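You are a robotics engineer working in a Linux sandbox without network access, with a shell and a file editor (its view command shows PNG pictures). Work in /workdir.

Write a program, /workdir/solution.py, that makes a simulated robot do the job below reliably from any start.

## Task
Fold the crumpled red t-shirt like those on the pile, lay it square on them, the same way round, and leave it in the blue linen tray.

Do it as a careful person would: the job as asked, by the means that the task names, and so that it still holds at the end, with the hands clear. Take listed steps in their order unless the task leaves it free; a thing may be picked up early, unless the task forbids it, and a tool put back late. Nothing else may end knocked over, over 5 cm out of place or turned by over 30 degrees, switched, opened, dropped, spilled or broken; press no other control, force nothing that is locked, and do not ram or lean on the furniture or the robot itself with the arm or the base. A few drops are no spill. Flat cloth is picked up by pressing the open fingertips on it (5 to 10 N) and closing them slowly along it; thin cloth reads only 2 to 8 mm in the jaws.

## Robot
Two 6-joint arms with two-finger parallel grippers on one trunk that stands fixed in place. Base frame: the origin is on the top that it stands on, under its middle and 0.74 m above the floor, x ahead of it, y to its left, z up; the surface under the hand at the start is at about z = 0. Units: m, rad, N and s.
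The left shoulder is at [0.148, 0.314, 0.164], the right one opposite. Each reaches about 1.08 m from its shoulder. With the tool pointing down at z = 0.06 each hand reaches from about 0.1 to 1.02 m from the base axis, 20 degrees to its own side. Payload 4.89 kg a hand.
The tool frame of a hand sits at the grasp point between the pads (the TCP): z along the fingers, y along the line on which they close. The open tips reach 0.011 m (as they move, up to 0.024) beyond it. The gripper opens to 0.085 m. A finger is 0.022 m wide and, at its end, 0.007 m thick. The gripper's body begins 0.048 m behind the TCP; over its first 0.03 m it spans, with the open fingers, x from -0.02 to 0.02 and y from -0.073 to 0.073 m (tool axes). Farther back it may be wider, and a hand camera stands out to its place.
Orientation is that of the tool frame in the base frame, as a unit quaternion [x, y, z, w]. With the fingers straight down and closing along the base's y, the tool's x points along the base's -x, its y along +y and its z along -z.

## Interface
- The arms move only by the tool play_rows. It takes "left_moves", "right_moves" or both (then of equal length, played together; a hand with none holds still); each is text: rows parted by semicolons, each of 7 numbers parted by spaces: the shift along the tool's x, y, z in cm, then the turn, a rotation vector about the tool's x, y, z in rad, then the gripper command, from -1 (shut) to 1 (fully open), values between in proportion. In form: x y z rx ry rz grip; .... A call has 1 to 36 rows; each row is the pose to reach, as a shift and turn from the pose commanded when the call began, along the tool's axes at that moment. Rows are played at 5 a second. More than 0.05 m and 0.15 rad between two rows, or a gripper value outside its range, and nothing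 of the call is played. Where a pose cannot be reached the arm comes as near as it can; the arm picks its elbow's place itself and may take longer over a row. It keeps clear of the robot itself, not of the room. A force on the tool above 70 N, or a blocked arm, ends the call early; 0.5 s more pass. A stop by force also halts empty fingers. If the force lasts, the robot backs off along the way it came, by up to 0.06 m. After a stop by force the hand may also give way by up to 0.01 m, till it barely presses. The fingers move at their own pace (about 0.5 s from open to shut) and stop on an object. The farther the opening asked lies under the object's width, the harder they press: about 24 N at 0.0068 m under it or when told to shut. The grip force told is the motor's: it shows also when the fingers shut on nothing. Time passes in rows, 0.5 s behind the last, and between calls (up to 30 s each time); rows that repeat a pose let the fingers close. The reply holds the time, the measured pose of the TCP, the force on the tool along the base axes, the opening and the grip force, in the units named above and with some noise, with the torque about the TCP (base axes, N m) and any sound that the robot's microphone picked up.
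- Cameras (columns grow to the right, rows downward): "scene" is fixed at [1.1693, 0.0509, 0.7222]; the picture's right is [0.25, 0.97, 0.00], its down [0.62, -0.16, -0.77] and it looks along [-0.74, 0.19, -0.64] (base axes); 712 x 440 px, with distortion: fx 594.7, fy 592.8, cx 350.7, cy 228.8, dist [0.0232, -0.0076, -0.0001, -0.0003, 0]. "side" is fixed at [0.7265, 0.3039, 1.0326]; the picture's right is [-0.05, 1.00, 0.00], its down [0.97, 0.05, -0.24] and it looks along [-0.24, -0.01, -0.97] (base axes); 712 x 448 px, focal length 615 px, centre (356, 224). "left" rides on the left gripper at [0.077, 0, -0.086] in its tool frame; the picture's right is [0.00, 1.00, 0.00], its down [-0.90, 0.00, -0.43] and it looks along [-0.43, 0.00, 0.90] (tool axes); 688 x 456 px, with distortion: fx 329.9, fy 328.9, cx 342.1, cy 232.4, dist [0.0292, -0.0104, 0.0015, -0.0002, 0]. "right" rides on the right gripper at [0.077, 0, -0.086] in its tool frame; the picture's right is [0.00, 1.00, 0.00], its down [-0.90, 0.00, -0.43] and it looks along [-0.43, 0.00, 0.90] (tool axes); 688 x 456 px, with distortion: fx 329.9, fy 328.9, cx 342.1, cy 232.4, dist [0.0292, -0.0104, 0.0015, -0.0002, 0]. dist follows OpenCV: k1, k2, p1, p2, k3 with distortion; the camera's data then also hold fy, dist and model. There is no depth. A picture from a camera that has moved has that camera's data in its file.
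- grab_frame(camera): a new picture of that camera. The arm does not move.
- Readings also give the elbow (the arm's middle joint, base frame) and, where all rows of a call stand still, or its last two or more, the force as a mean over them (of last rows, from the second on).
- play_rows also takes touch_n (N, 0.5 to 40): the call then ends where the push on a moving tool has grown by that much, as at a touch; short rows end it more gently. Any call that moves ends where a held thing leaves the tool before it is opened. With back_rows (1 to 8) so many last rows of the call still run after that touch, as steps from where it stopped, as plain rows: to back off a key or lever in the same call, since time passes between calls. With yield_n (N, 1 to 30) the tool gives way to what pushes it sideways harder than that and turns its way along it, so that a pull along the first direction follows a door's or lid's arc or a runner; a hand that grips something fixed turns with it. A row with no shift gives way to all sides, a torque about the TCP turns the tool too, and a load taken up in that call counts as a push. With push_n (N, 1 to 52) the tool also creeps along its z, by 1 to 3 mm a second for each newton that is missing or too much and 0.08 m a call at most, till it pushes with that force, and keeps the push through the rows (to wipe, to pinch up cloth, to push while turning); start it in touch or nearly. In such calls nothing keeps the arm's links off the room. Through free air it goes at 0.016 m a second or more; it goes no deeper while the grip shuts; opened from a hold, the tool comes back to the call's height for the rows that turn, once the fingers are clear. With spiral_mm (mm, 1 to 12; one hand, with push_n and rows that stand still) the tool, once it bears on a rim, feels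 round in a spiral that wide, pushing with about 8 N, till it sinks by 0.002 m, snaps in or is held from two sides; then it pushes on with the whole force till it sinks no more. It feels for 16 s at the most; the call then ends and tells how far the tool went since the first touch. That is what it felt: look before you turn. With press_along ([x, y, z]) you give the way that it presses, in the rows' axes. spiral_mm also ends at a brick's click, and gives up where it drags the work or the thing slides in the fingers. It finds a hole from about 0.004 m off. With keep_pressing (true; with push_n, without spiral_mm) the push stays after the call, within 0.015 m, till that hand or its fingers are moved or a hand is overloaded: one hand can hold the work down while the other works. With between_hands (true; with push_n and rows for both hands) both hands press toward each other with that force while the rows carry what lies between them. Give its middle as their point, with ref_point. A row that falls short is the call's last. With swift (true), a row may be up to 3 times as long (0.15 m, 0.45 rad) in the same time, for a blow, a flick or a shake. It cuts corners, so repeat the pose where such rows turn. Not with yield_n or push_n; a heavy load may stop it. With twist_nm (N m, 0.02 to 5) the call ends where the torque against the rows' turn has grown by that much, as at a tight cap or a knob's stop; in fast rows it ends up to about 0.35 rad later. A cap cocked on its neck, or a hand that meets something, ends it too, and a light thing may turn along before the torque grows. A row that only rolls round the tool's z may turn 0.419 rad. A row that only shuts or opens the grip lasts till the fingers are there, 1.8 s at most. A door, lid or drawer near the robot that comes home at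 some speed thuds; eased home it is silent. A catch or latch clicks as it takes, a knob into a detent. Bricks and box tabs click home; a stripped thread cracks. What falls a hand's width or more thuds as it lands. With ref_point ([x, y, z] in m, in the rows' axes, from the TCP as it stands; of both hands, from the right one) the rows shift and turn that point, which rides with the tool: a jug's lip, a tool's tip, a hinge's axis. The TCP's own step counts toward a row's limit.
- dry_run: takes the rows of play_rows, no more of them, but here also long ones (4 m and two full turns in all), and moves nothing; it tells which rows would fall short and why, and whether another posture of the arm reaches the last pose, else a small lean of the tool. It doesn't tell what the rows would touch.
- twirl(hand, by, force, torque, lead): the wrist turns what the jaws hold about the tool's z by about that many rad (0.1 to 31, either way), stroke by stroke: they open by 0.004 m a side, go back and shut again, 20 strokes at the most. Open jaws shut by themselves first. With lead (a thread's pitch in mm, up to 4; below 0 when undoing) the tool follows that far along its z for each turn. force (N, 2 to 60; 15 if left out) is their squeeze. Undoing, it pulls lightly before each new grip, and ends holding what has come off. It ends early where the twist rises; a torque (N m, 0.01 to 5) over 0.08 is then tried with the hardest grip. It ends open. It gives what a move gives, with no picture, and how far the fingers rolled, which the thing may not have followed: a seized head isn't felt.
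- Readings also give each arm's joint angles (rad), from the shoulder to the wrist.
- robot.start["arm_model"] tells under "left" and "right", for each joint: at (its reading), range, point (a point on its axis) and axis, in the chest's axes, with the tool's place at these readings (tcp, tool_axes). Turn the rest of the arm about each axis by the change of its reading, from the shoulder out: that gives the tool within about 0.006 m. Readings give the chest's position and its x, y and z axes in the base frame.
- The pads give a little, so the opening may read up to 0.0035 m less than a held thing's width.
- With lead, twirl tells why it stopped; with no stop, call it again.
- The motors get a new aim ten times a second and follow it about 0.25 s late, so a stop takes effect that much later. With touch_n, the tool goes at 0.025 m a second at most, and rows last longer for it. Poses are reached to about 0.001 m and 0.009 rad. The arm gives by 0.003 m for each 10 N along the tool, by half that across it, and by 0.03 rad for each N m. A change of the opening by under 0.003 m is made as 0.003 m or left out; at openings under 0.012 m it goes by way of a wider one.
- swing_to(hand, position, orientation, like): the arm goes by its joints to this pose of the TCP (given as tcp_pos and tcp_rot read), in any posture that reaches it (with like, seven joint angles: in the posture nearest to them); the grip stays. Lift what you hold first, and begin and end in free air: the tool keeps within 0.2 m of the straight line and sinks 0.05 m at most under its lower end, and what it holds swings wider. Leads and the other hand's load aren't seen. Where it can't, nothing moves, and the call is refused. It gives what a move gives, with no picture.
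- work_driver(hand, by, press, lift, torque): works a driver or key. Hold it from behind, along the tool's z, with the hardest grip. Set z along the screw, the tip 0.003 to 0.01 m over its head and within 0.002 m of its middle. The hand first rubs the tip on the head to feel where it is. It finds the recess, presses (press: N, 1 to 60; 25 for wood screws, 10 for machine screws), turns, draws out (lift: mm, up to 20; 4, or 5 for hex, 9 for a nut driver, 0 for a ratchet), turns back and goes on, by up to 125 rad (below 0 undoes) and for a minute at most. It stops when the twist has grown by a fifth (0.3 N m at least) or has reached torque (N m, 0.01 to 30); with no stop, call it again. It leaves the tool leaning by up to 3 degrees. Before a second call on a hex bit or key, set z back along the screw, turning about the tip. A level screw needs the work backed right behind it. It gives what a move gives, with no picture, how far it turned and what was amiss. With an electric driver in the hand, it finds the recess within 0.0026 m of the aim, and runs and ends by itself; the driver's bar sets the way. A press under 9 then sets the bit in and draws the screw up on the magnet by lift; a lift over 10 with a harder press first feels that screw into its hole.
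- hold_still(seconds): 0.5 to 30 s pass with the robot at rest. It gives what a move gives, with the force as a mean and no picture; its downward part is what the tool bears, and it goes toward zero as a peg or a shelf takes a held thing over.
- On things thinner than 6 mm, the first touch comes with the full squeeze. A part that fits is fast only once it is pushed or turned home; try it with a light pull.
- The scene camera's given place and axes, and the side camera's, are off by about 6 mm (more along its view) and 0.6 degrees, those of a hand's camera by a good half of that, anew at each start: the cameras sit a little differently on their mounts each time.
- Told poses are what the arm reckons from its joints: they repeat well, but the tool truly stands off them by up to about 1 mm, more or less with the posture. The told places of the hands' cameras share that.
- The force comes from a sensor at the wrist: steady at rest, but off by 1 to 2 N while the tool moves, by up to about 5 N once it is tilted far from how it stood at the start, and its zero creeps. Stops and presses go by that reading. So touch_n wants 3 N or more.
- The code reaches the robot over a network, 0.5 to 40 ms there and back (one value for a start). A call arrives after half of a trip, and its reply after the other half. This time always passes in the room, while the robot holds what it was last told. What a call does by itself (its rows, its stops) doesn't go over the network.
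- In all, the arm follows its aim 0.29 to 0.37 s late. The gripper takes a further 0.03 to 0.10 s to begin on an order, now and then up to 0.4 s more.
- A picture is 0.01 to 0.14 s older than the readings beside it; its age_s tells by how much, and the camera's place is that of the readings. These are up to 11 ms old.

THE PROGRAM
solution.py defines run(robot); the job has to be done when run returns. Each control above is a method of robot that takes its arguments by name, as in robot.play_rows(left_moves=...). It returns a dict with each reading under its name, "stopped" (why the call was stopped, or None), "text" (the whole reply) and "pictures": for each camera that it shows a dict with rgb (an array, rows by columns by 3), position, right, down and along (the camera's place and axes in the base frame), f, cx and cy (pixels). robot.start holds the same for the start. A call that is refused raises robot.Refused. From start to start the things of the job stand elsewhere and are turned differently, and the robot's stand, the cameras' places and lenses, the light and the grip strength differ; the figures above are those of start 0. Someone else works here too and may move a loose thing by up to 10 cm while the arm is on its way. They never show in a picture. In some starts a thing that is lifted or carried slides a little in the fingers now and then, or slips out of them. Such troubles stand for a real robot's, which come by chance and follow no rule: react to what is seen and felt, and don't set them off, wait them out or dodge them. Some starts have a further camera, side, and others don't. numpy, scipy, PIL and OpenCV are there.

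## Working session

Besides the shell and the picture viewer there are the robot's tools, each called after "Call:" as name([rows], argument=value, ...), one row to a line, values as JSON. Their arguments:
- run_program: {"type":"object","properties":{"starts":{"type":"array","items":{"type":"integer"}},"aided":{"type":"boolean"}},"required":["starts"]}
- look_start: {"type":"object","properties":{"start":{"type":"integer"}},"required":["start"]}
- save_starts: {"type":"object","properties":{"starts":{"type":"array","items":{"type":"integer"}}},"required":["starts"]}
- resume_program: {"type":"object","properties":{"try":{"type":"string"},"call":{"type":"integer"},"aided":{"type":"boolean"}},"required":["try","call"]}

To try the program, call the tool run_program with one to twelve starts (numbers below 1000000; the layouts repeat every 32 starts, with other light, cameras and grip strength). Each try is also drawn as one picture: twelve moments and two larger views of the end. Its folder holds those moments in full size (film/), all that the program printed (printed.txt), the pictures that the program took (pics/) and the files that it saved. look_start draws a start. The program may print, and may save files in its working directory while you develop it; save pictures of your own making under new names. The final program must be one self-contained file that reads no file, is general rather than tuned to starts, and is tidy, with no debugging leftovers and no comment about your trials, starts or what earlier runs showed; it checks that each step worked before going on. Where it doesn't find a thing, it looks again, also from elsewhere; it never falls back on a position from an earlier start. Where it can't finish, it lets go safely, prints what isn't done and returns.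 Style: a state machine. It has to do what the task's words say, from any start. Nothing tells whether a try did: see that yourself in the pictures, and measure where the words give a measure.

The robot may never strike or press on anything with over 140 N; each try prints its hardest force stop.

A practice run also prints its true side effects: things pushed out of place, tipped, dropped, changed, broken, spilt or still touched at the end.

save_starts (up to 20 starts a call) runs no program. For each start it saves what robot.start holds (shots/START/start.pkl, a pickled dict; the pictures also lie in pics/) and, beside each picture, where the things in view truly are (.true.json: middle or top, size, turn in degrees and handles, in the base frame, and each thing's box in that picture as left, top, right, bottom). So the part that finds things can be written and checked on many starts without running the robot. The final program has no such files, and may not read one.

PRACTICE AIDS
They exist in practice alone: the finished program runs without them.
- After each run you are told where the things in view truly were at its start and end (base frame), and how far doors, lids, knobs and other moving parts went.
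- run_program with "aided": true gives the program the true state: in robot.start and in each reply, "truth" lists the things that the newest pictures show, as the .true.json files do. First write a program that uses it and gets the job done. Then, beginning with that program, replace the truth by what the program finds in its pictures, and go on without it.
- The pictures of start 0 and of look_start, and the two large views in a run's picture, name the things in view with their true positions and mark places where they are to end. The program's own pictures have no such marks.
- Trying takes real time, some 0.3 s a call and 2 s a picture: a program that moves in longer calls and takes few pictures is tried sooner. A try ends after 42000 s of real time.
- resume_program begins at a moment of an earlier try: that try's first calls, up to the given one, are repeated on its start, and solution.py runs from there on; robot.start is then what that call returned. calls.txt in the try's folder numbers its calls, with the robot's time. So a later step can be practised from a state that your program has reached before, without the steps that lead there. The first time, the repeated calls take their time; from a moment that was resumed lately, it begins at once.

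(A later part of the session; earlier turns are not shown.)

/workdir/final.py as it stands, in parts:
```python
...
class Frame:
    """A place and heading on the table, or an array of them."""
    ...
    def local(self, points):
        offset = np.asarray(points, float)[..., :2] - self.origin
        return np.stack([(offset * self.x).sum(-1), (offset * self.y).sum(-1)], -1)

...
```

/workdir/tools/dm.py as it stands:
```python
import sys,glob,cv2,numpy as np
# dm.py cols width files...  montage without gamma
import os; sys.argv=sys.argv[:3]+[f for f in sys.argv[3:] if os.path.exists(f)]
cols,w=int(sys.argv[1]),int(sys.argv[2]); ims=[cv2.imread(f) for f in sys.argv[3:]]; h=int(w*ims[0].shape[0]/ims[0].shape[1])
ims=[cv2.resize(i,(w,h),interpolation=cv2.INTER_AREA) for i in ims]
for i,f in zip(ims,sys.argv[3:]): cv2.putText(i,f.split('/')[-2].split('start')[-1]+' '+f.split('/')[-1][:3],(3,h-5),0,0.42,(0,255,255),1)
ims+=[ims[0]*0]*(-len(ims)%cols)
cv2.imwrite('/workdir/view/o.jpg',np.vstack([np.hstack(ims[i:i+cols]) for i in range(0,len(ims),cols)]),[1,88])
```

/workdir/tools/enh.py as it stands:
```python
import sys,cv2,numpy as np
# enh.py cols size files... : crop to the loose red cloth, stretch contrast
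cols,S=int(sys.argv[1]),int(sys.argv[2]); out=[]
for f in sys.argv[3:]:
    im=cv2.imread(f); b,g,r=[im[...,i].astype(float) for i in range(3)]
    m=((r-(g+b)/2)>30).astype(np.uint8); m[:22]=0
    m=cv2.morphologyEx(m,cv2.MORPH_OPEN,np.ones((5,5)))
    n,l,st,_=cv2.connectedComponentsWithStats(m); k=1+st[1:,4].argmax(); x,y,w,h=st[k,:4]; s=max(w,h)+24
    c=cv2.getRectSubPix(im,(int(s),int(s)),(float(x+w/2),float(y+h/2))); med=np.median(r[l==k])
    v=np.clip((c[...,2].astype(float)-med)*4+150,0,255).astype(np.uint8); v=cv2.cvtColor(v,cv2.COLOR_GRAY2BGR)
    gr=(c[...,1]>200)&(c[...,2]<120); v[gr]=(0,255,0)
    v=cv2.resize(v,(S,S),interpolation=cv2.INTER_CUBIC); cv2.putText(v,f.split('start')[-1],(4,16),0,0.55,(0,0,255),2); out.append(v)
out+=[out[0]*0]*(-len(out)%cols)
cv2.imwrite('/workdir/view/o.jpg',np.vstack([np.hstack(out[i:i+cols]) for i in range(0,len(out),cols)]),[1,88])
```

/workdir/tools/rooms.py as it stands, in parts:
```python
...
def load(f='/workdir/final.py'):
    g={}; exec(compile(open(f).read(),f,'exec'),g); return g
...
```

View /workdir/view/o.jpg

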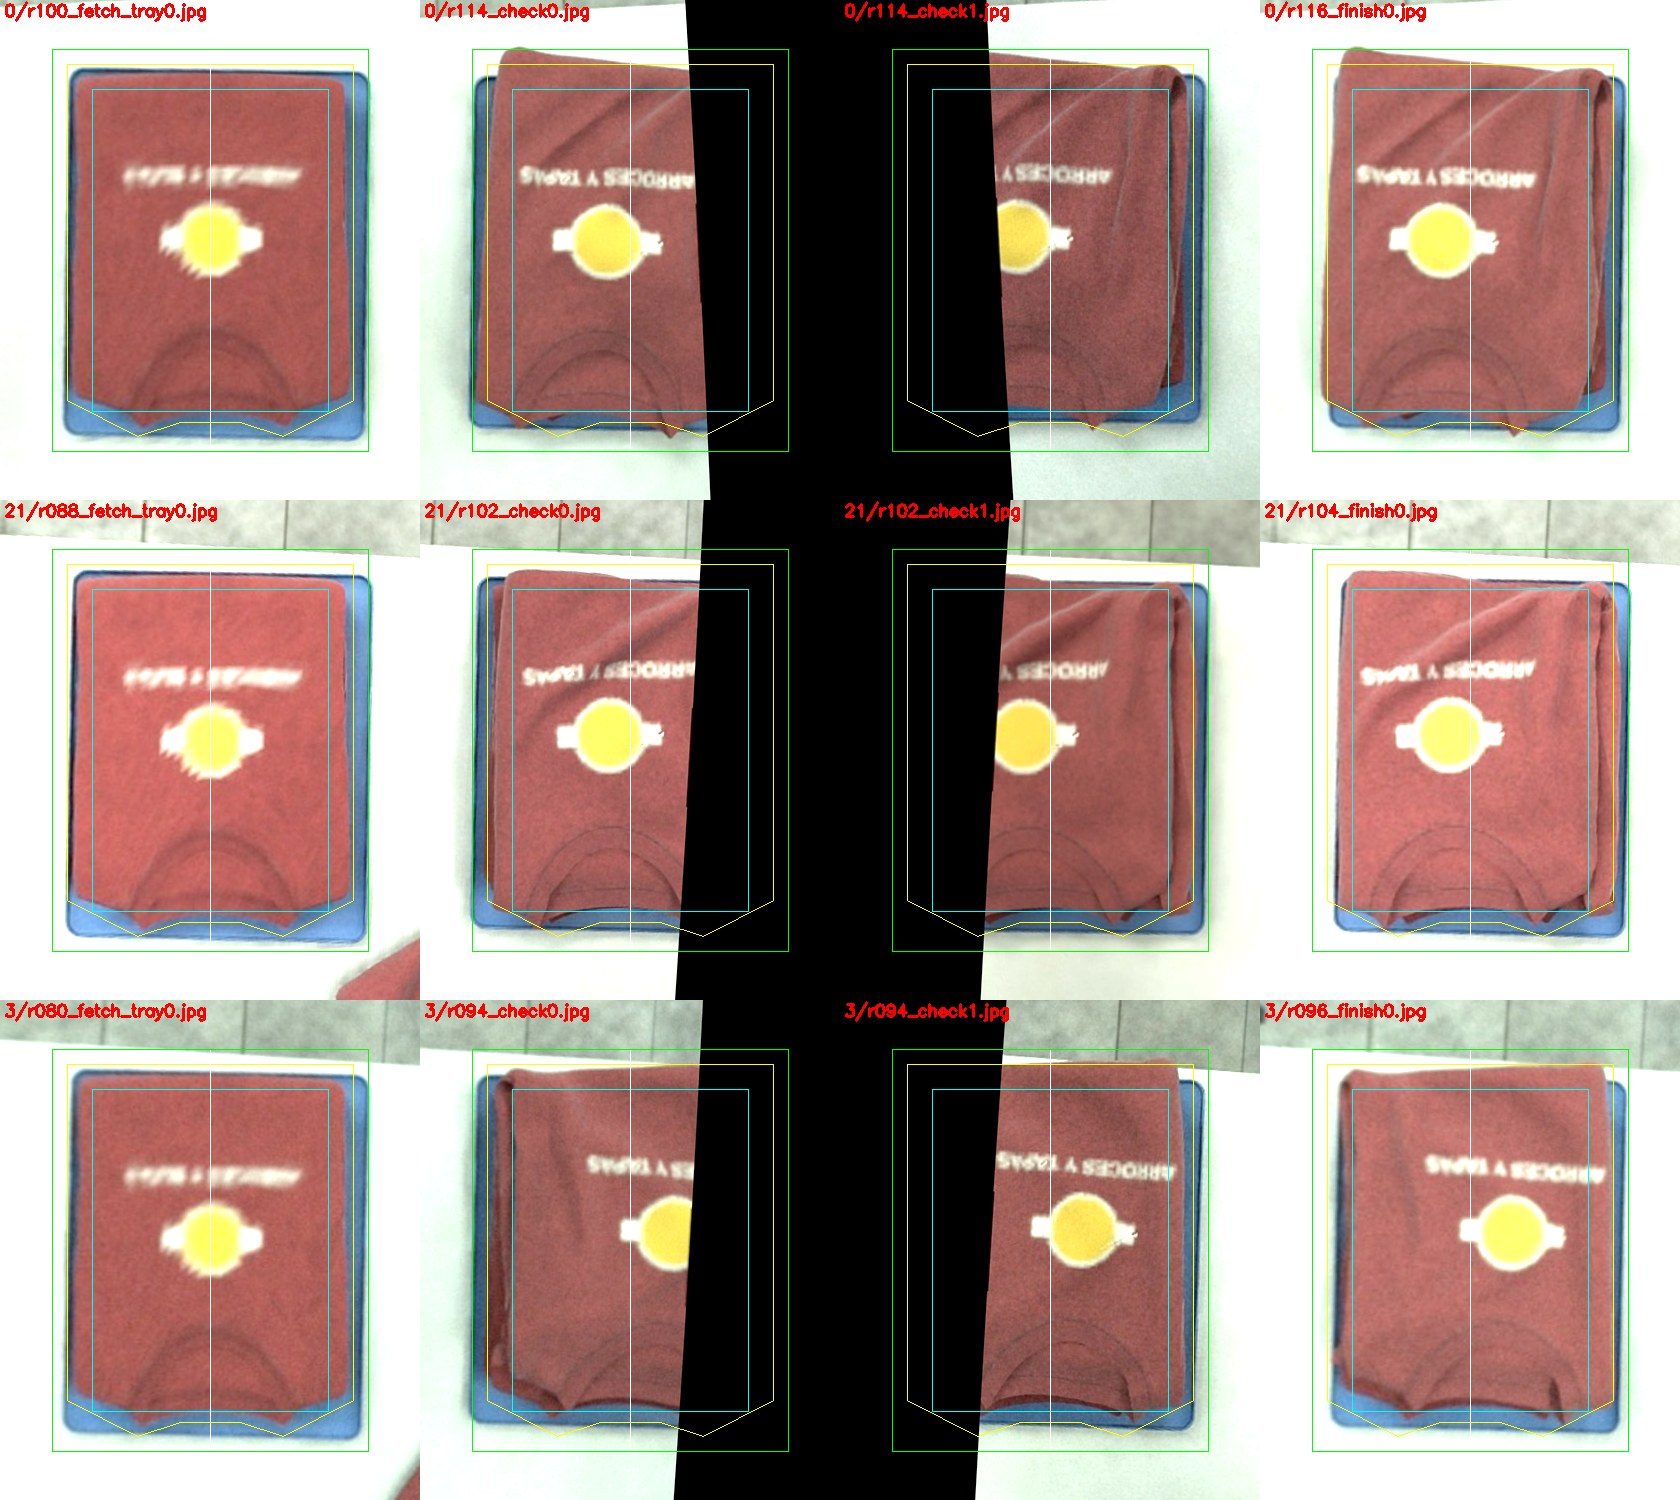

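```bash
cd /workdir; cat > tools/tl.py <<'E'
import sys,re,numpy as np
sys.path.insert(0,'/workdir'); import final as F
for run in sys.argv[1:]:
    print('==',run); t=None; st=''
    for l in open(run+'/log.txt'):
        if 'STATE' in l: st=l.split()[-1]
        m=re.search(r'truth open (\S+) neck (\[.*?\]) own (\[.*\]) top',l)
        if m: t=(eval(m[2]),eval(m[3]),m[1])
        m=re.search(r'(align|squared) \(([^)]*)\)(.*)',l)
        if m and t:
            p=list(map(float,m[2].split(','))); f=F.Frame(p[:2],np.radians(p[2])); o=np.array(t[1])
            print(st,m[1],m[2],'open',t[2],'neck',np.round(f.local(t[0]),3),'own',np.round(f.local(o),3).tolist(),'hemw %.3f'%np.linalg.norm(o[0]-o[1]),m[3])
E
python3 tools/tl.py runs/012_start{0,21,3,7}; python3 -c "
import final as F,numpy as np; print(np.round(F.BODY_RIM,2).tolist())"; python3 tools/enh.py 4 420 runs/012_start{0,21,3,7}/d*_fold_side.jpg  runs/012_start{0,21,3,7}/d*_fold_hem.jpg runs/012_start{0,21,3}/d*_drape.jpg runs/012_start7/d09*
```

```text
== runs/012_start0
assess align 0.694,0.087,-150.8 open 0.87 neck [0.644 0.004] own [[-0.018, -0.194], [-0.001, 0.24], [0.529, 0.152], [0.474, -0.311]] hemw 0.434  mm [3, 8, 10, 7, 3, 2, 3, 5, 6, 6, 7, 3, 5, 3, 6, 3, 6, 11, 3, 4, 8, 14, 18, 22, 26, 30, 32, 15, 13, 10, 6, 3, 5, 13, 19, 21]
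fold_hem squared 0.693,0.099,-150.8 open 0.72 neck [0.647 0.005] own [[-0.012, -0.092], [-0.006, 0.238], [0.533, 0.16], [0.463, 0.014]] hemw 0.330  bulge 0.002
measure squared 0.697,0.074,-154.0 open 0.4 neck [0.634 0.014] own [[0.588, -0.08], [0.505, 0.216], [0.512, 0.163], [0.448, 0.017]] hemw 0.307  bulge 0.001
== runs/012_start21
assess align 0.734,0.002,-153.6 open 0.86 neck [0.63  0.004] own [[-0.035, -0.141], [0.057, 0.26], [0.5, 0.112], [0.479, -0.348]] hemw 0.412  mm [20, 18, 7, 3, 3, 3, 4, 7, 11, 3, 3, 2, 3, 2, 3, 3, 12, 18, 3, 23, 29, 33, 37, 43, 52, 61, -1, 25, 22, 29, 25, 21, 18, 16, 12, 12]
fold_hem squared 0.727,0.022,-151.2 open 0.73 neck [ 0.629 -0.014] own [[-0.037, -0.156], [-0.008, 0.272], [0.505, 0.108], [0.491, 0.026]] hemw 0.429  bulge 0.005
measure squared 0.745,0.024,-153.0 open 0.39 neck [ 0.631 -0.003] own [[0.635, -0.129], [0.488, 0.243], [0.506, 0.112], [0.492, 0.036]] hemw 0.401  bulge 0.001
== runs/012_start3
assess align 0.550,0.236,-118.0 open 0.84 neck [ 0.636 -0.002] own [[-0.014, -0.229], [-0.032, 0.167], [0.479, 0.334], [0.518, -0.081]] hemw 0.397  mm [58, 54, 48, 45, 43, 39, 35, 32, 2, 18, 15, 6, 3, 3, 4, 2, 3, 3, 24, 18, 11, 6, 3, 6, 12, 18, 5, 20, 11, 6, 3, 7, 11, 16, 20, 13]
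fold_hem squared 0.577,0.222,-121.7 open 0.71 neck [0.632 0.014] own [[-0.002, -0.276], [-0.022, 0.139], [0.467, -0.031], [0.52, -0.074]] hemw 0.416  bulge 0.003
measure squared 0.573,0.234,-119.7 open 0.38 neck [0.632 0.008] own [[0.472, -0.216], [0.571, 0.123], [0.468, -0.039], [0.522, -0.078]] hemw 0.353  bulge 0.002
== runs/012_start7
assess align 0.184,0.020,-38.9 open 0.89 neck [ 0.633 -0.002] own [[-0.039, -0.218], [-0.011, 0.21], [0.507, 0.346], [0.491, -0.11]] hemw 0.428  mm [19, 15, 9, 6, 6, 5, 4, 5, 3, 3, 4, 3, 5, 3, 3, 3, 6, 9, 18, 15, 11, 9, 6, 3, 3, 7, 2, 5, 15, 11, 18, 18, 14, 16, 15, 13]
fold_hem squared 0.192,0.033,-40.7 open 0.71 neck [0.632 0.007] own [[-0.028, -0.238], [-0.006, 0.088], [0.503, -0.048], [0.494, -0.105]] hemw 0.327  bulge 0.003
measure squared 0.180,0.028,-38.8 open 0.38 neck [0.633 0.003] own [[0.533, -0.239], [0.602, 0.072], [0.501, -0.05], [0.498, -0.105]] hemw 0.320  bulge 0.000
[[0.0, 0.23], [0.05, 0.23], [0.09, 0.23], [0.14, 0.24], [0.18, 0.24], [0.23, 0.24], [0.27, 0.24], [0.32, 0.24], [0.36, 0.24], [0.62, 0.16], [0.63, 0.12], [0.65, 0.08], [0.63, 0.03], [0.63, 0.0], [0.63, -0.03], [0.65, -0.08], [0.63, -0.12], [0.62, -0.16], [0.36, -0.24], [0.32, -0.24], [0.27, -0.24], [0.23, -0.24], [0.18, -0.24], [0.14, -0.24], [0.09, -0.23], [0.05, -0.23], [0.0, -0.23], [0.0, -0.19], [0.0, -0.14], [0.0, -0.09], [0.0, -0.05], [0.0, 0.0], [0.0, 0.05], [0.0, 0.09], [0.0, 0.14], [0.0, 0.19]]
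```

View /workdir/view/o.jpg

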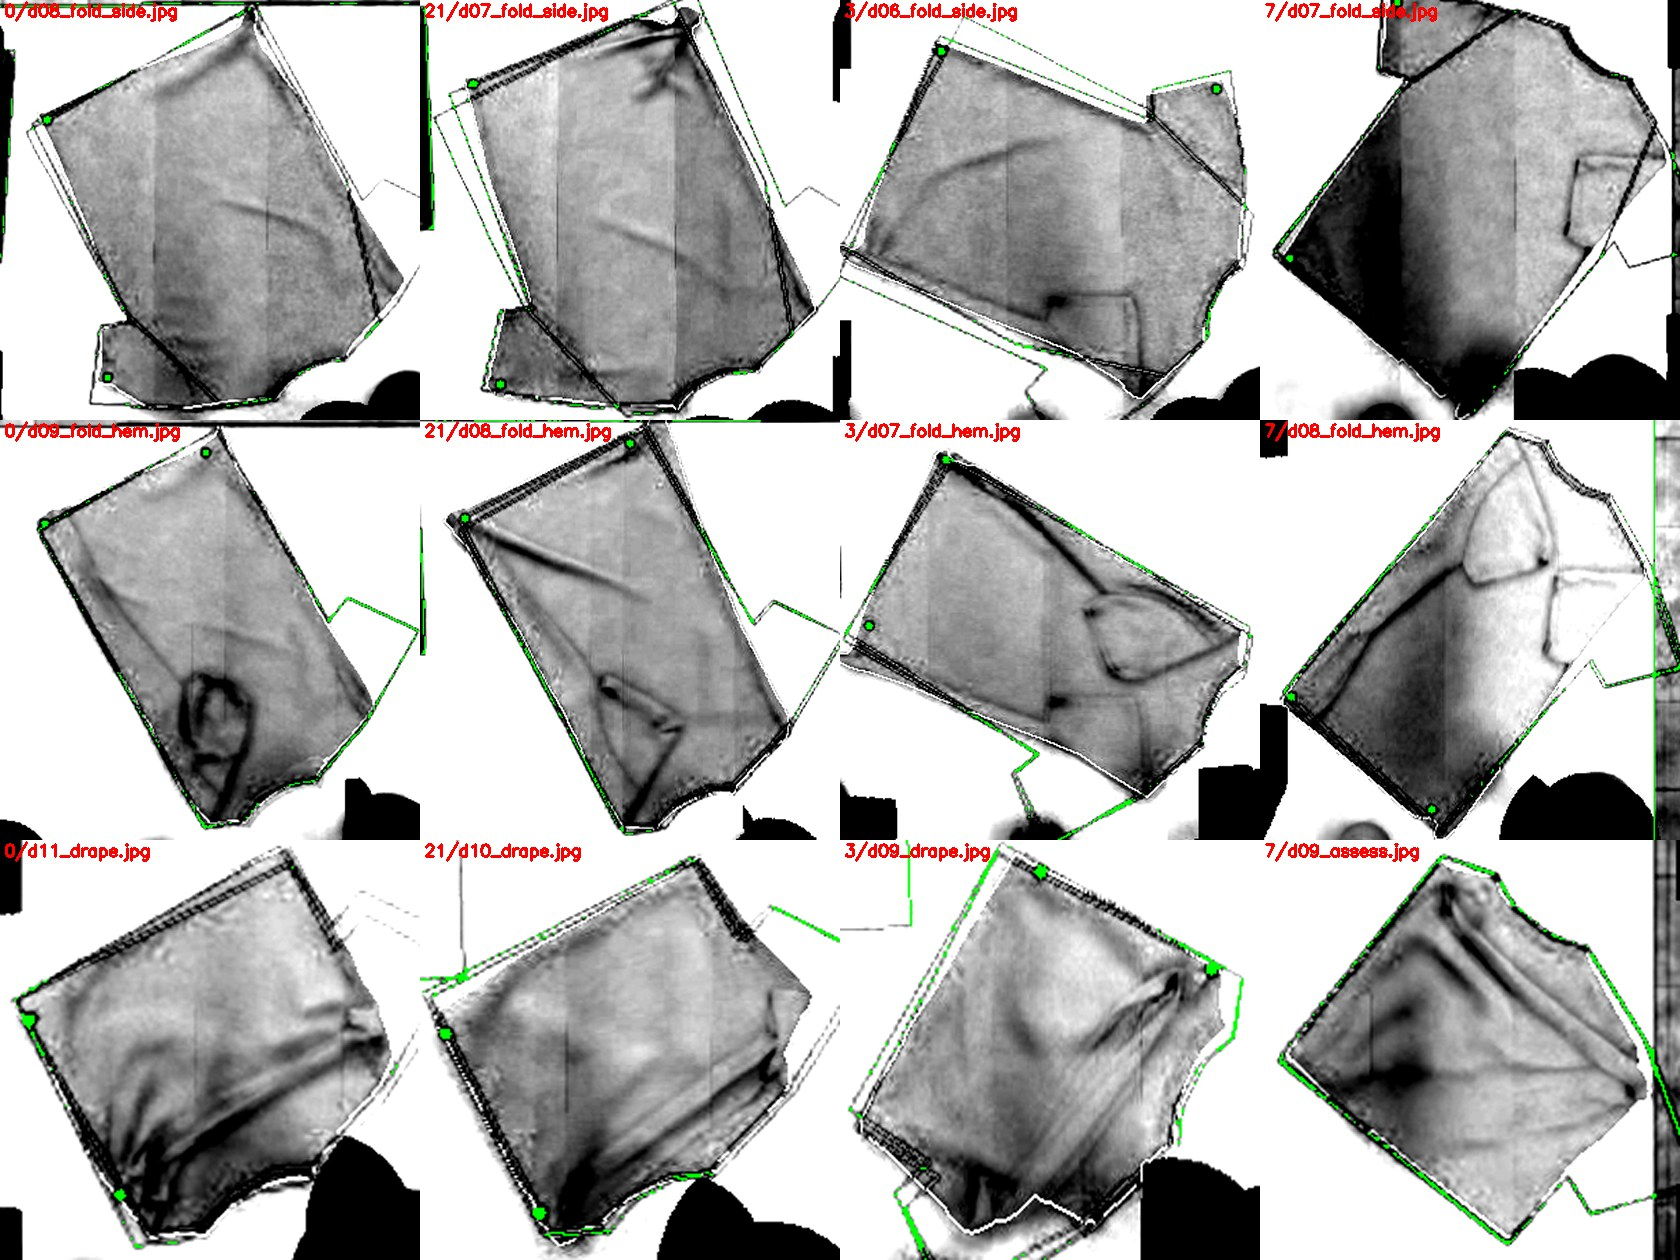

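```bash
cd /workdir; python3 - <<'E'
import cv2,glob,numpy as np
out=[]
for s in (0,21,3):
    r=f'runs/012_start{s}/'
    fs=sorted(glob.glob(r+'r*_peel0.jpg'))+sorted(glob.glob(r+'c*_drape.jpg'))[2:]
    for f in fs:
        im=cv2.imread(f)
        if 'peel' in f: im=(255*np.clip(im/255*1.6,0,1)**0.8).astype(np.uint8)
        im=cv2.resize(im,(640,410)); cv2.putText(im,f[9:],(4,16),0,0.55,(0,255,255),2); out.append(im)
cv2.imwrite('view/o.jpg',np.vstack([np.hstack(out[i:i+3]) for i in range(0,9,3)]),[1,88])
E
```

```text
(no output)
```

View /workdir/view/o.jpg

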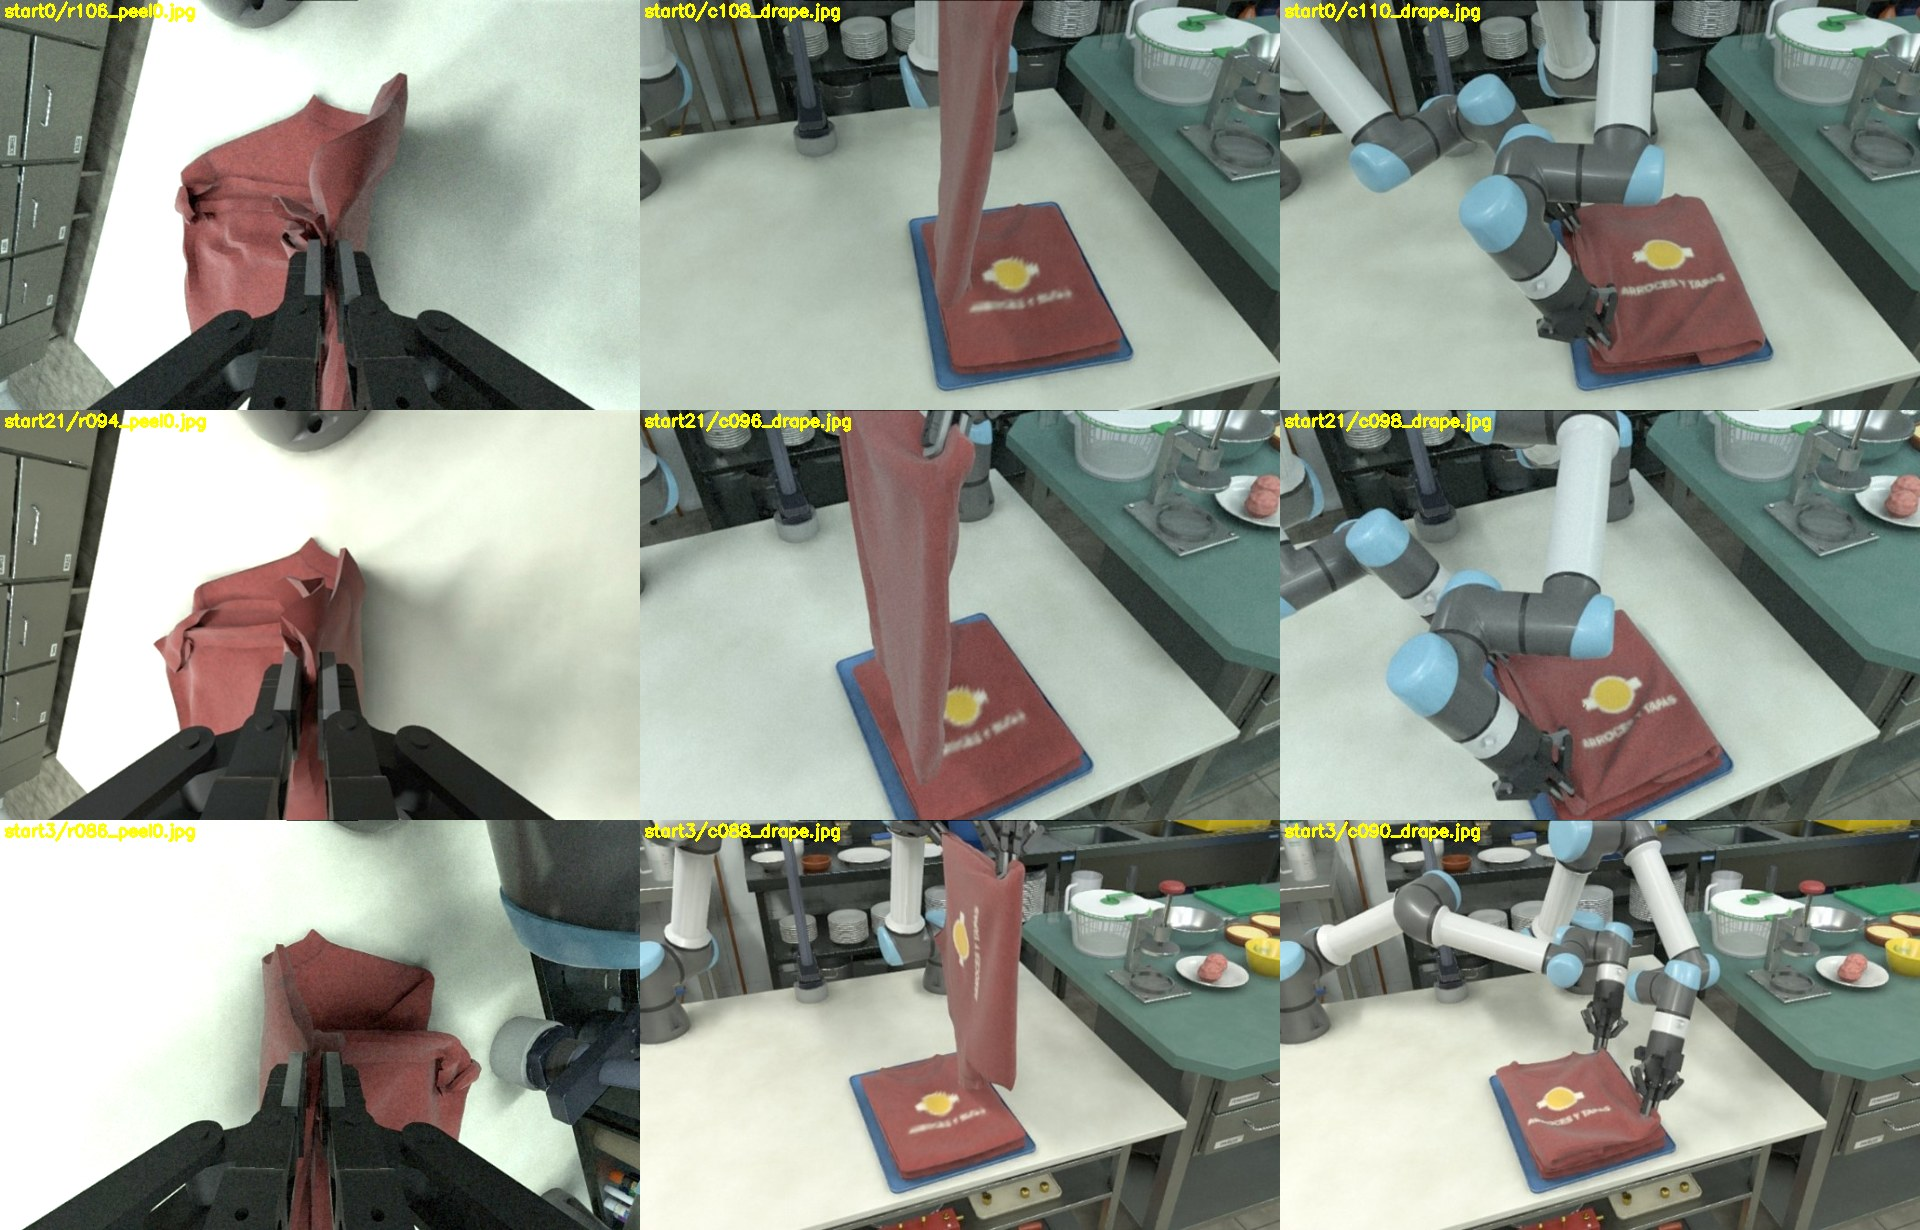

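```bash
cd /workdir; cat tools/why.py; cat /tmp/w.py; cat tools/pl.py; sed -n 255,312p src/c_job.py
```

```text
import sys,pickle,numpy as np; sys.path.insert(0,'/workdir/tools'); from rooms import *
def restore(g,f,st):
    S=pickle.load(open(f,'rb')); job=job_for(g,st); Frame=g['Frame']
    F=lambda v:Frame(*v[1:]) if isinstance(v,tuple) and v[:1]==('F',) else v
    job.__dict__.update({k:F(v) for k,v in S['job'].items()}); job.room.__dict__.update({k:F(v) for k,v in S['room'].items()}); job.arms.pose=S['pose']; job.arms.holding=S['holding']
    if S['cloth']: job.cloth=g['Cloth'].__new__(g['Cloth']); job.cloth.__dict__.update(S['cloth']); job.cloth.evidence=1.0*job.cloth.mask-job.cloth.clear
    return job
def why(g,legs,room):
    for hand in g['HANDS']:
        for turn in(0,np.pi,-np.pi):
            out=[]
            for leg in legs:
                for st in leg:
                    if hand not in st.aims: continue
                    a=st.aims[hand]; a=a._replace(yaw=a.yaw+turn,leans=a.leans*(-1)**round(turn/np.pi)); P=g['aimed'](a); sh,lee=g['arm_shape'](hand,P); gap=room.clearance(sh[:,g['MOVING']],g['RADII'][g['MOVING']]).min(1)
                    L=np.c_[lee,gap/0.015]; k=L.min(1).argmax(); out.append('.' if L[k].min()>0 else 'SfRwTiC'[L[k].argmin()])
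                out.append('|')
            print('  ',hand,round(turn,1),''.join(out))
import sys,glob,copy; sys.path.insert(0,'/workdir/tools'); from why import *
st=int(sys.argv[1]); g=load(); j=restore(g,glob.glob(f'/workdir/sim/out/{st}/s*fetch_tray.pkl')[0],st); globals().update({k:g[k] for k in g if not k.startswith('__')})
ways,costs=j.docks(j.shirt,j.side); print(j.side,j.shirt.origin,j.shirt.angle,costs.ravel().round(1))
room=copy.copy(j.room)
for k in np.argsort(costs[:,0])[:3]:
    room.tray,hands=ways[k]; pile=Frame(j.pile.origin+room.tray.origin-j.room.tray.origin,j.pile.angle)
    points=lifted(dict(zip(hands,j.shirt.world(j.grasps))),0.0); layout=pile_layout(hands,j.side,j.grasps,j.middle)
    legs=drape_legs(points,-j.side*j.shirt.y,layout,pile,0.45); print(hands,room.tray.origin,points); why(g,legs,room)
import sys,time,itertools; sys.path.insert(0,'/workdir/tools'); from rooms import *
g=load(); ims=[]
def put(j,tag,opts,outline,dock=False):
    im=draw(g,j,tag+(f' {opts[0].cost:.1f}' if opts else ' -'))
    if opts:
        o=opts[0]; F=o.frame; cv2.polylines(im,[px(F.world(outline))],True,(0,0,200),2)
        for h,cc in(('left',(0,200,0)),('right',(0,140,255))):
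            P=px([F.world(p[h]) for _,p in o.layout.stages]); cv2.polylines(im,[P],False,cc,1); cv2.circle(im,tuple(map(int,P[-1])),3,cc,-1)
        if dock:
            F1=g['Frame']([F.origin],np.array([F.angle])); t=''
            for side in(1,-1): t+=f' {side}:{j.fold_goal(F1,side)[0]:.1f}'
            side=-dock[0][1]; d,c=j.docks(F,side); D,hs=d[c.argmin()]; cv2.polylines(im,[px(D.world(g['box'](g['TRAY_HALF'])))],True,(200,60,0),1); cv2.putText(im,f'{hs[0]} {c.min():.1f} {t} flat {j.flat_goal(F1,dock)[0]:.1f}',(3,262),0,0.42,(0,255,255),1)
            cv2.polylines(im,[px(F.world(g['folded_outline'](side,g['WAIST'])))],True,(200,0,200),1)
    ims.append(im)
for a in sys.argv[1:]:
    st,*b=a.split(':'); st=int(st); j=job_for(g,st); j.room.tray=j.home.moved([-float(b[0]),-float(b[1]) if len(b)>1 else 0]) if b else j.home; j.span=0.76; t=time.time()
    put(j,f'{st} diag',sorted([o for L in g['rough_layouts'](0.76) for o in g['placements'](L,j.room,j.diagonal_goal)],key=lambda o:o.cost),np.array([[0,.38],[0,-.38],[-.42,-.12],[-.42,.12]]))
    j.finals={c:g['placements'](g['flat_layout'](c),j.room,lambda f:j.flat_goal(f,c)) for c in itertools.permutations(g['CORNERS'],2) if g['hold_of'](c)}
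    for c,o in j.finals.items():
        if g['hold_of'](c)==('hem','shoulder'): put(j,f'L={c[0][0]} {c[0][1]}',o,g['OUTLINE'],c)
    print(st,round(time.time()-t,1),end='; ')
show(ims,5)
    way = np.eye(2)[axis] * np.sign(distance)
    lean, slant, aside = (0.42, 0.24, 0.02) if way[1] < 0 else (-0.12, -0.1, 0)
    side = Frame(tray.world([aside, 0] - way * (TRAY_HALF[axis] + 0.0115)), tray.angle + bearing(way))

    def at(speed, ahead, height, turn):
        aim = Aim([*side.world([ahead + slant * height, 0]), height], side.angle + turn, WIDE,
                  np.array([[-lean * math.cos(turn), 0]]), True)
        return Step(speed, {"left": aim})

    end = abs(distance)
    return [([at(FAST, -0.008, 0.19, turn), at(0.25, -gap, 0.05, turn)], [at(0.1, -gap, 0.002, turn)],
             [at(0.1, end, 0.002, turn), at(0.1, end - 0.02, 0.006, turn), at(0.3, end - 0.03, 0.19, turn)])
            for turn in (0, PI)]


def camera_aim(place, target, yaw):
    """The aim that puts a hand's camera at a place, with a target in the part of its picture that is clear."""
    offset = Frame(place[:2], yaw).local(target)
    lean = math.atan2(length(offset), place[2]) * unit(bearing(offset)) + [-0.22, 0]
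    point = place - attitude(np.array([[0, 0, 0, yaw, *lean]])).apply(CAMERA)[0]
    return Aim(point, yaw, OPEN, lean[None])


def rest_aim(hand):
    return Aim(BASES[hand] + [0.34, 0, 0.26], 0.0, OPEN)


# ---------------------------------------------------------------- the job

class Job:
    """The state machine: each state does one step and returns the next state."""

    def __init__(self, robot):
        self.robot = robot
        fixed = [p["position"] for name, p in robot.start["pictures"].items() if name not in HANDS]
        self.room = Room(fixed)
        self.arms = Arms(robot, self.room)
        self.home = self.pile = None
        self.cloth = self.shirt = self.laid = self.side = self.grasps = self.middle = self.carriers = None
        self.holder = self.line = self.span = self.option = self.finals = None
        self.expected = HANG_PLACE
        self.corners, self.holds = {}, []
        self.trailings = self.scoops = self.misses = 0

    # ------------------------------------------------------------ looking

    def look(self, targets, height, keep=(), aside=(0, 0)):
        """Views from above some targets, one for each hand named; the other hand rests or keeps still."""
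        for pull, drop, turn in itertools.product((0, 0.08, 0.16, 0.26), (0, 0.07), (PI / 2, 2.3, 0.5)):
            aims = {hand: rest_aim(hand) for hand in HANDS if hand not in keep}
            for hand, target in targets.items():
                outward = target - BASES[hand][:2]
                place = target + aside - unit(bearing(outward)) * pull * np.sign(length(outward) - 0.4)
                aims[hand] = camera_aim(np.array([*place, height - drop]), target, turn * np.sign(BASES[hand][1]))
            try:
                self.arms.go(Step(FAST, aims), period=2 * PI)
            except NoWay:
                continue
```

```bash
cd /workdir; cat tools/rooms.py; sed 's#/workdir/sim/out/{st}/#/workdir/runs/012_start{st}/#' /tmp/w.py > /tmp/w2.py; python3 /tmp/w2.py 7
```

```text
import pickle,json,glob,math,numpy as np,cv2,sys
def load(f='/workdir/final.py'):
    g={}; exec(compile(open(f).read(),f,'exec'),g); return g
class Rb:
    class Refused(Exception): pass
def job_for(g,st):
    rg=np.random.default_rng(st); base=pickle.load(open(f'/workdir/shots/{st%32}/start.pkl','rb'))
    th=sum([json.load(open(x))['things'] for x in glob.glob(f'/workdir/shots/{st%32}/pics/*.true.json')],[])
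    p=max([x for x in th if x['name']=='folded staff t-shirt'],key=lambda x:x['centre'][2]); F=g['Frame']
    r=Rb(); r.start=base; j=g['Job'](r); T=F([0,0],-math.pi/4 if p['yaw']<70 else 0.); u,w=T.local(p['centre'][:2])
    far=u+(rg.uniform(0.215,0.27) if p["yaw"]>70 else rg.uniform(0.255,0.295)); far=max(far,0.77) if p['yaw']>70 else far; left=w+rg.uniform(0.175,0.19)
    j.room.table=T.moved([far-0.465,left-0.59]); j.room.table_half=np.array([0.465,0.59]); j.room.tray=j.home=j.pile=F(p['centre'][:2],math.radians(p['yaw']-90)); return j
def px(p): p=np.asarray(p); return np.stack([(0.85-p[...,1])*220,(0.95-p[...,0])*220],-1).round().astype(np.int32)
def draw(g,j,tag=''):
    im=np.full((270,350,3),90,np.uint8); r=j.room
    cv2.fillPoly(im,[px(r.table.world(g['box'](r.table_half)))],(230,230,230)); cv2.fillPoly(im,[px(r.tray.world(g['box'](g['TRAY_HALF'])))],(200,120,60))
    for c,rad in(((0,0),.05),((.06,.42),.075),((.06,-.42),.075)): cv2.circle(im,tuple(map(int,px(c))),int(rad*220),(0,0,0),-1)
    cv2.putText(im,tag,(3,14),0,0.45,(0,255,255),1); return im
def show(ims,cols=4):
    ims=ims+[ims[0]*0]*(-len(ims)%cols); cv2.imwrite('/workdir/view/o.jpg',np.vstack([np.hstack(ims[i:i+cols]) for i in range(0,len(ims),cols)]))
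1 [0.18002903 0.02833495] -0.6771951357397262 [ inf 15.1 11.9  inf  inf  inf 15.6 10.9  7.3  4.6  2.9  1.9  2.1  inf
  inf  inf]
('right', 'left') [0.53658294 0.21669089] {'right': array([ 0.69702673, -0.24684346,  0.        ]), 'left': array([ 0.50698785, -0.09564989,  0.        ])}
   left 0 ...|.T|.T....|....|...|
   left 3.1 TTT|TT|TTTT..|....|...|
   left -3.1 ...|..|......|..TT|TT.|
   right 0 ...|..|......|....|.S.|
   right 3.1 TTT|TT|TTT...|....|.S.|
   right -3.1 ...|..|....ST|.TST|TTT|
('right', 'left') [0.53540622 0.18671398] {'right': array([ 0.69702673, -0.24684346,  0.        ]), 'left': array([ 0.50698785, -0.09564989,  0.        ])}
   left 0 ...|.T|.T....|....|...|
   left 3.1 TTT|TT|TTTT..|....|...|
   left -3.1 ...|..|......|..TT|TT.|
   right 0 ...|..|......|....|...|
   right 3.1 TTT|TT|TTT...|....|...|
   right -3.1 ...|..|....ST|.TST|TTT|
('right', 'left') [0.53775966 0.2466678 ] {'right': array([ 0.69702673, -0.24684346,  0.        ]), 'left': array([ 0.50698785, -0.09564989,  0.        ])}
   left 0 ...|.T|.T....|....|...|
   left 3.1 TTT|TT|TTTT..|....|...|
   left -3.1 ...|..|......|..TT|TT.|
   right 0 ...|..|......|...S|SC.|
   right 3.1 TTT|TT|TTT...|...S|SC.|
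   right -3.1 ...|..|....ST|.TTT|TTT|
```

```bash
cd /workdir; python3 tools/pl.py 4 9 4:0.15 4:0.3 4:0.42 4:0.3:0.1; cp view/o.jpg view/a.jpg; rm view/o.jpg; python3 tools/dm.py 3 600 shots/{4,9,23,28,29}/pics/000_scene.png shots/4/pics/000_side.png shots/9/pics/000_side.png 2>&1 | tail -1; ls shots/{4,9,23,28,29}/pics | grep side.png
```

```text
4 1.2; 9 1.2; 4 1.1; 4 1.1; 4 1.1; 4 1.0; 000_side.png
000_side.png
000_side.png
000_side.png
000_side.png
```

View /workdir/view/a.jpg

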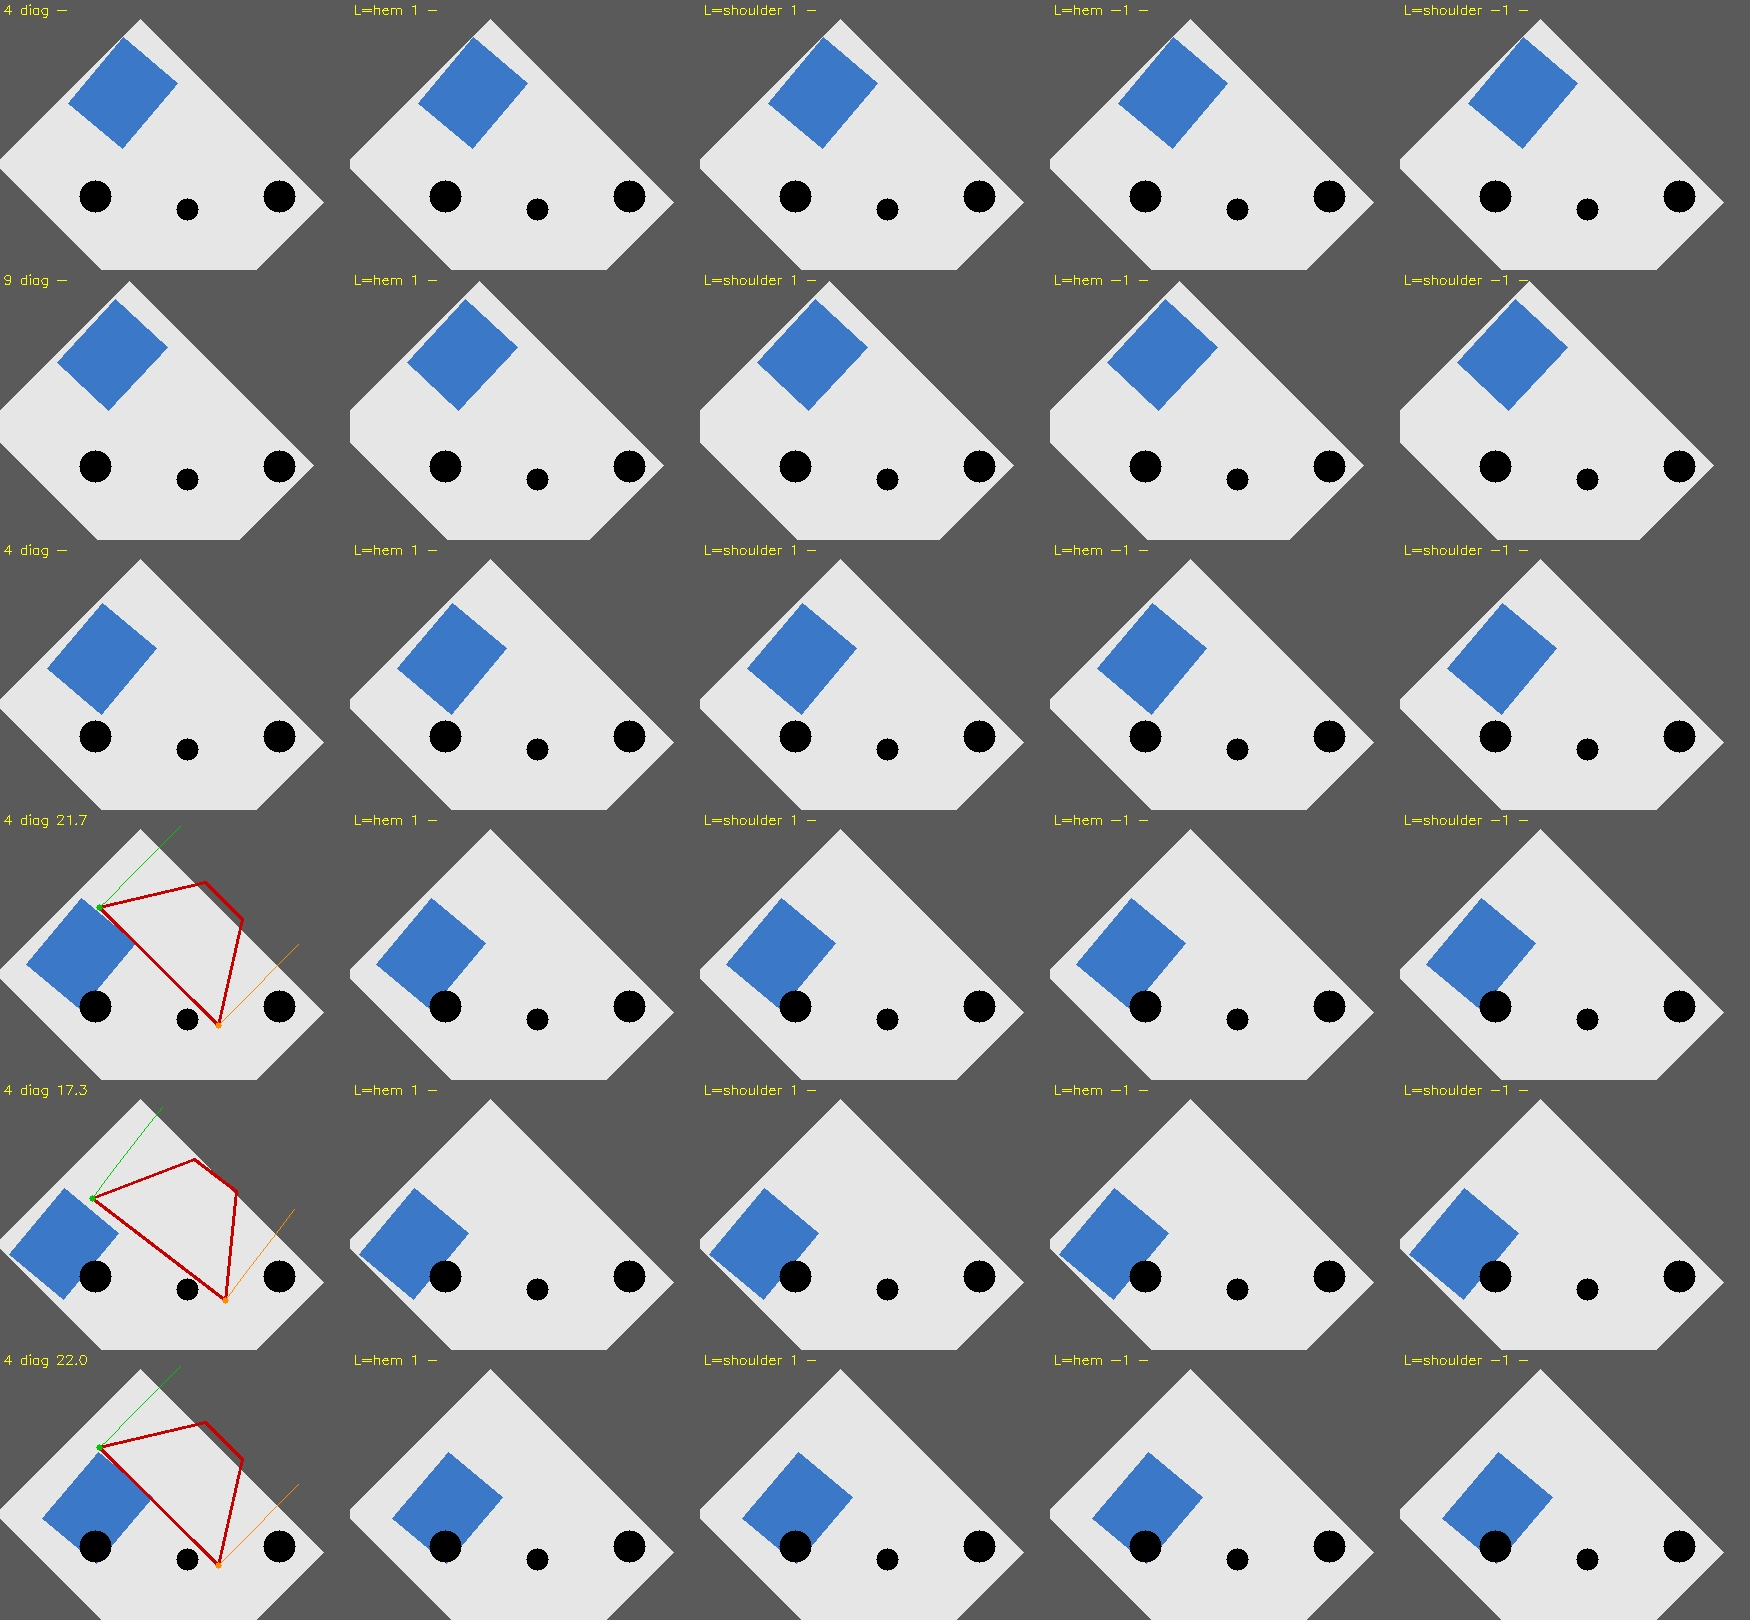

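```bash
cd /workdir; python3 - <<'E'
import cv2,glob,numpy as np,json
out=[]
for s in (4,9,23,28,29):
    for c in ('scene','side'):
        f=f'shots/{s}/pics/000_{c}.png'; im=cv2.imread(f)
        if im is None: continue
        im=(255*(im/255)**0.7).astype(np.uint8); im=cv2.resize(im,(600,380)); cv2.putText(im,f'{s} {c}',(4,16),0,0.55,(0,255,255),2); out.append(im)
        print(s,c,np.round(json.load(open(f[:-3]+'json'))['position'],2))
    th={}
    for x in glob.glob(f'shots/{s}/pics/*.true.json'):
        for t in json.load(open(x))['things']: th[t['name']]=t.get('centre',t.get('top')),t.get('yaw')
    print(th)
out+=[out[0]*0]*(-len(out)%3)
cv2.imwrite('view/o.jpg',np.vstack([np.hstack(out[i:i+3]) for i in range(0,len(out),3)]),[1,88])
E
```

```text
4 scene [0.35 0.91 0.68]
4 side [0.21 0.06 1.11]
{'blue linen tray inside': ([0.529, 0.297, 0.004], 49.0), 'red staff t-shirt': ([0.259, -0.034, 0.039], None), 'burger press plunger': ([0.714, 0.587, 0.302], None), 'folded staff t-shirt': ([0.522, 0.297, 0.013], 48.0), 'blue linen tray': ([0.529, 0.297, 0.005], 49.0)}
9 scene [ 1.17 -0.1   0.66]
9 side [0.35 0.02 1.11]
{'blue linen tray inside': ([0.569, 0.344, 0.004], 46.0), 'red staff t-shirt': ([0.268, 0.051, 0.039], None), 'folded staff t-shirt': ([0.565, 0.348, 0.013], 45.0), 'burger press plunger': ([0.714, 0.657, 0.302], None), 'blue linen tray': ([0.569, 0.344, 0.005], 46.0)}
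23 scene [ 0.94 -0.35  0.8 ]
23 side [ 0.19 -0.06  1.09]
{'blue linen tray inside': ([0.534, 0.303, 0.004], 45.0), 'red staff t-shirt': ([0.235, -0.057, 0.039], None), 'folded staff t-shirt': ([0.529, 0.307, 0.013], 45.0), 'blue linen tray': ([0.534, 0.303, 0.005], 45.0), 'burger press plunger': ([0.714, 0.587, 0.302], None)}
28 scene [ 0.84 -0.17  0.92]
28 side [0.19 0.18 1.09]
{'blue linen tray inside': ([0.563, 0.338, 0.004], 48.0), 'red staff t-shirt': ([0.266, -0.008, 0.039], None), 'folded staff t-shirt': ([0.557, 0.339, 0.013], 47.0), 'salad spinner lid': ([0.538, 0.884, 0.255], None), 'blue linen tray': ([0.563, 0.338, 0.005], 48.0), 'salad spinner basket': ([0.534, 0.887, 0.169], None), 'salad spinner': ([0.528, 0.893, 0.187], 45.0), 'salad spinner crank': ([0.572, 0.926, 0.306], None)}
29 scene [ 0.99 -0.37  1.22]
29 side [ 0.2  -0.01  1.09]
{'blue linen tray inside': ([0.53, 0.294, 0.004], 41.0), 'red staff t-shirt': ([0.27, -0.107, 0.039], None), 'burger press plunger': ([0.714, 0.587, 0.302], None), 'salad spinner lid': ([0.538, 0.813, 0.255], None), 'folded staff t-shirt': ([0.53, 0.302, 0.013], 40.0), 'salad spinner basket': ([0.534, 0.817, 0.169], None), 'salad spinner crank': ([0.572, 0.855, 0.306], None), 'mince ball': ([0.851, 0.689, 0.153], 45.0), 'salad spinner': ([0.528, 0.823, 0.187], 45.0), 'blue linen tray': ([0.53, 0.294, 0.005], 41.0), 'side plate': ([0.856, 0.721, 0.134], 45.0)}
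```

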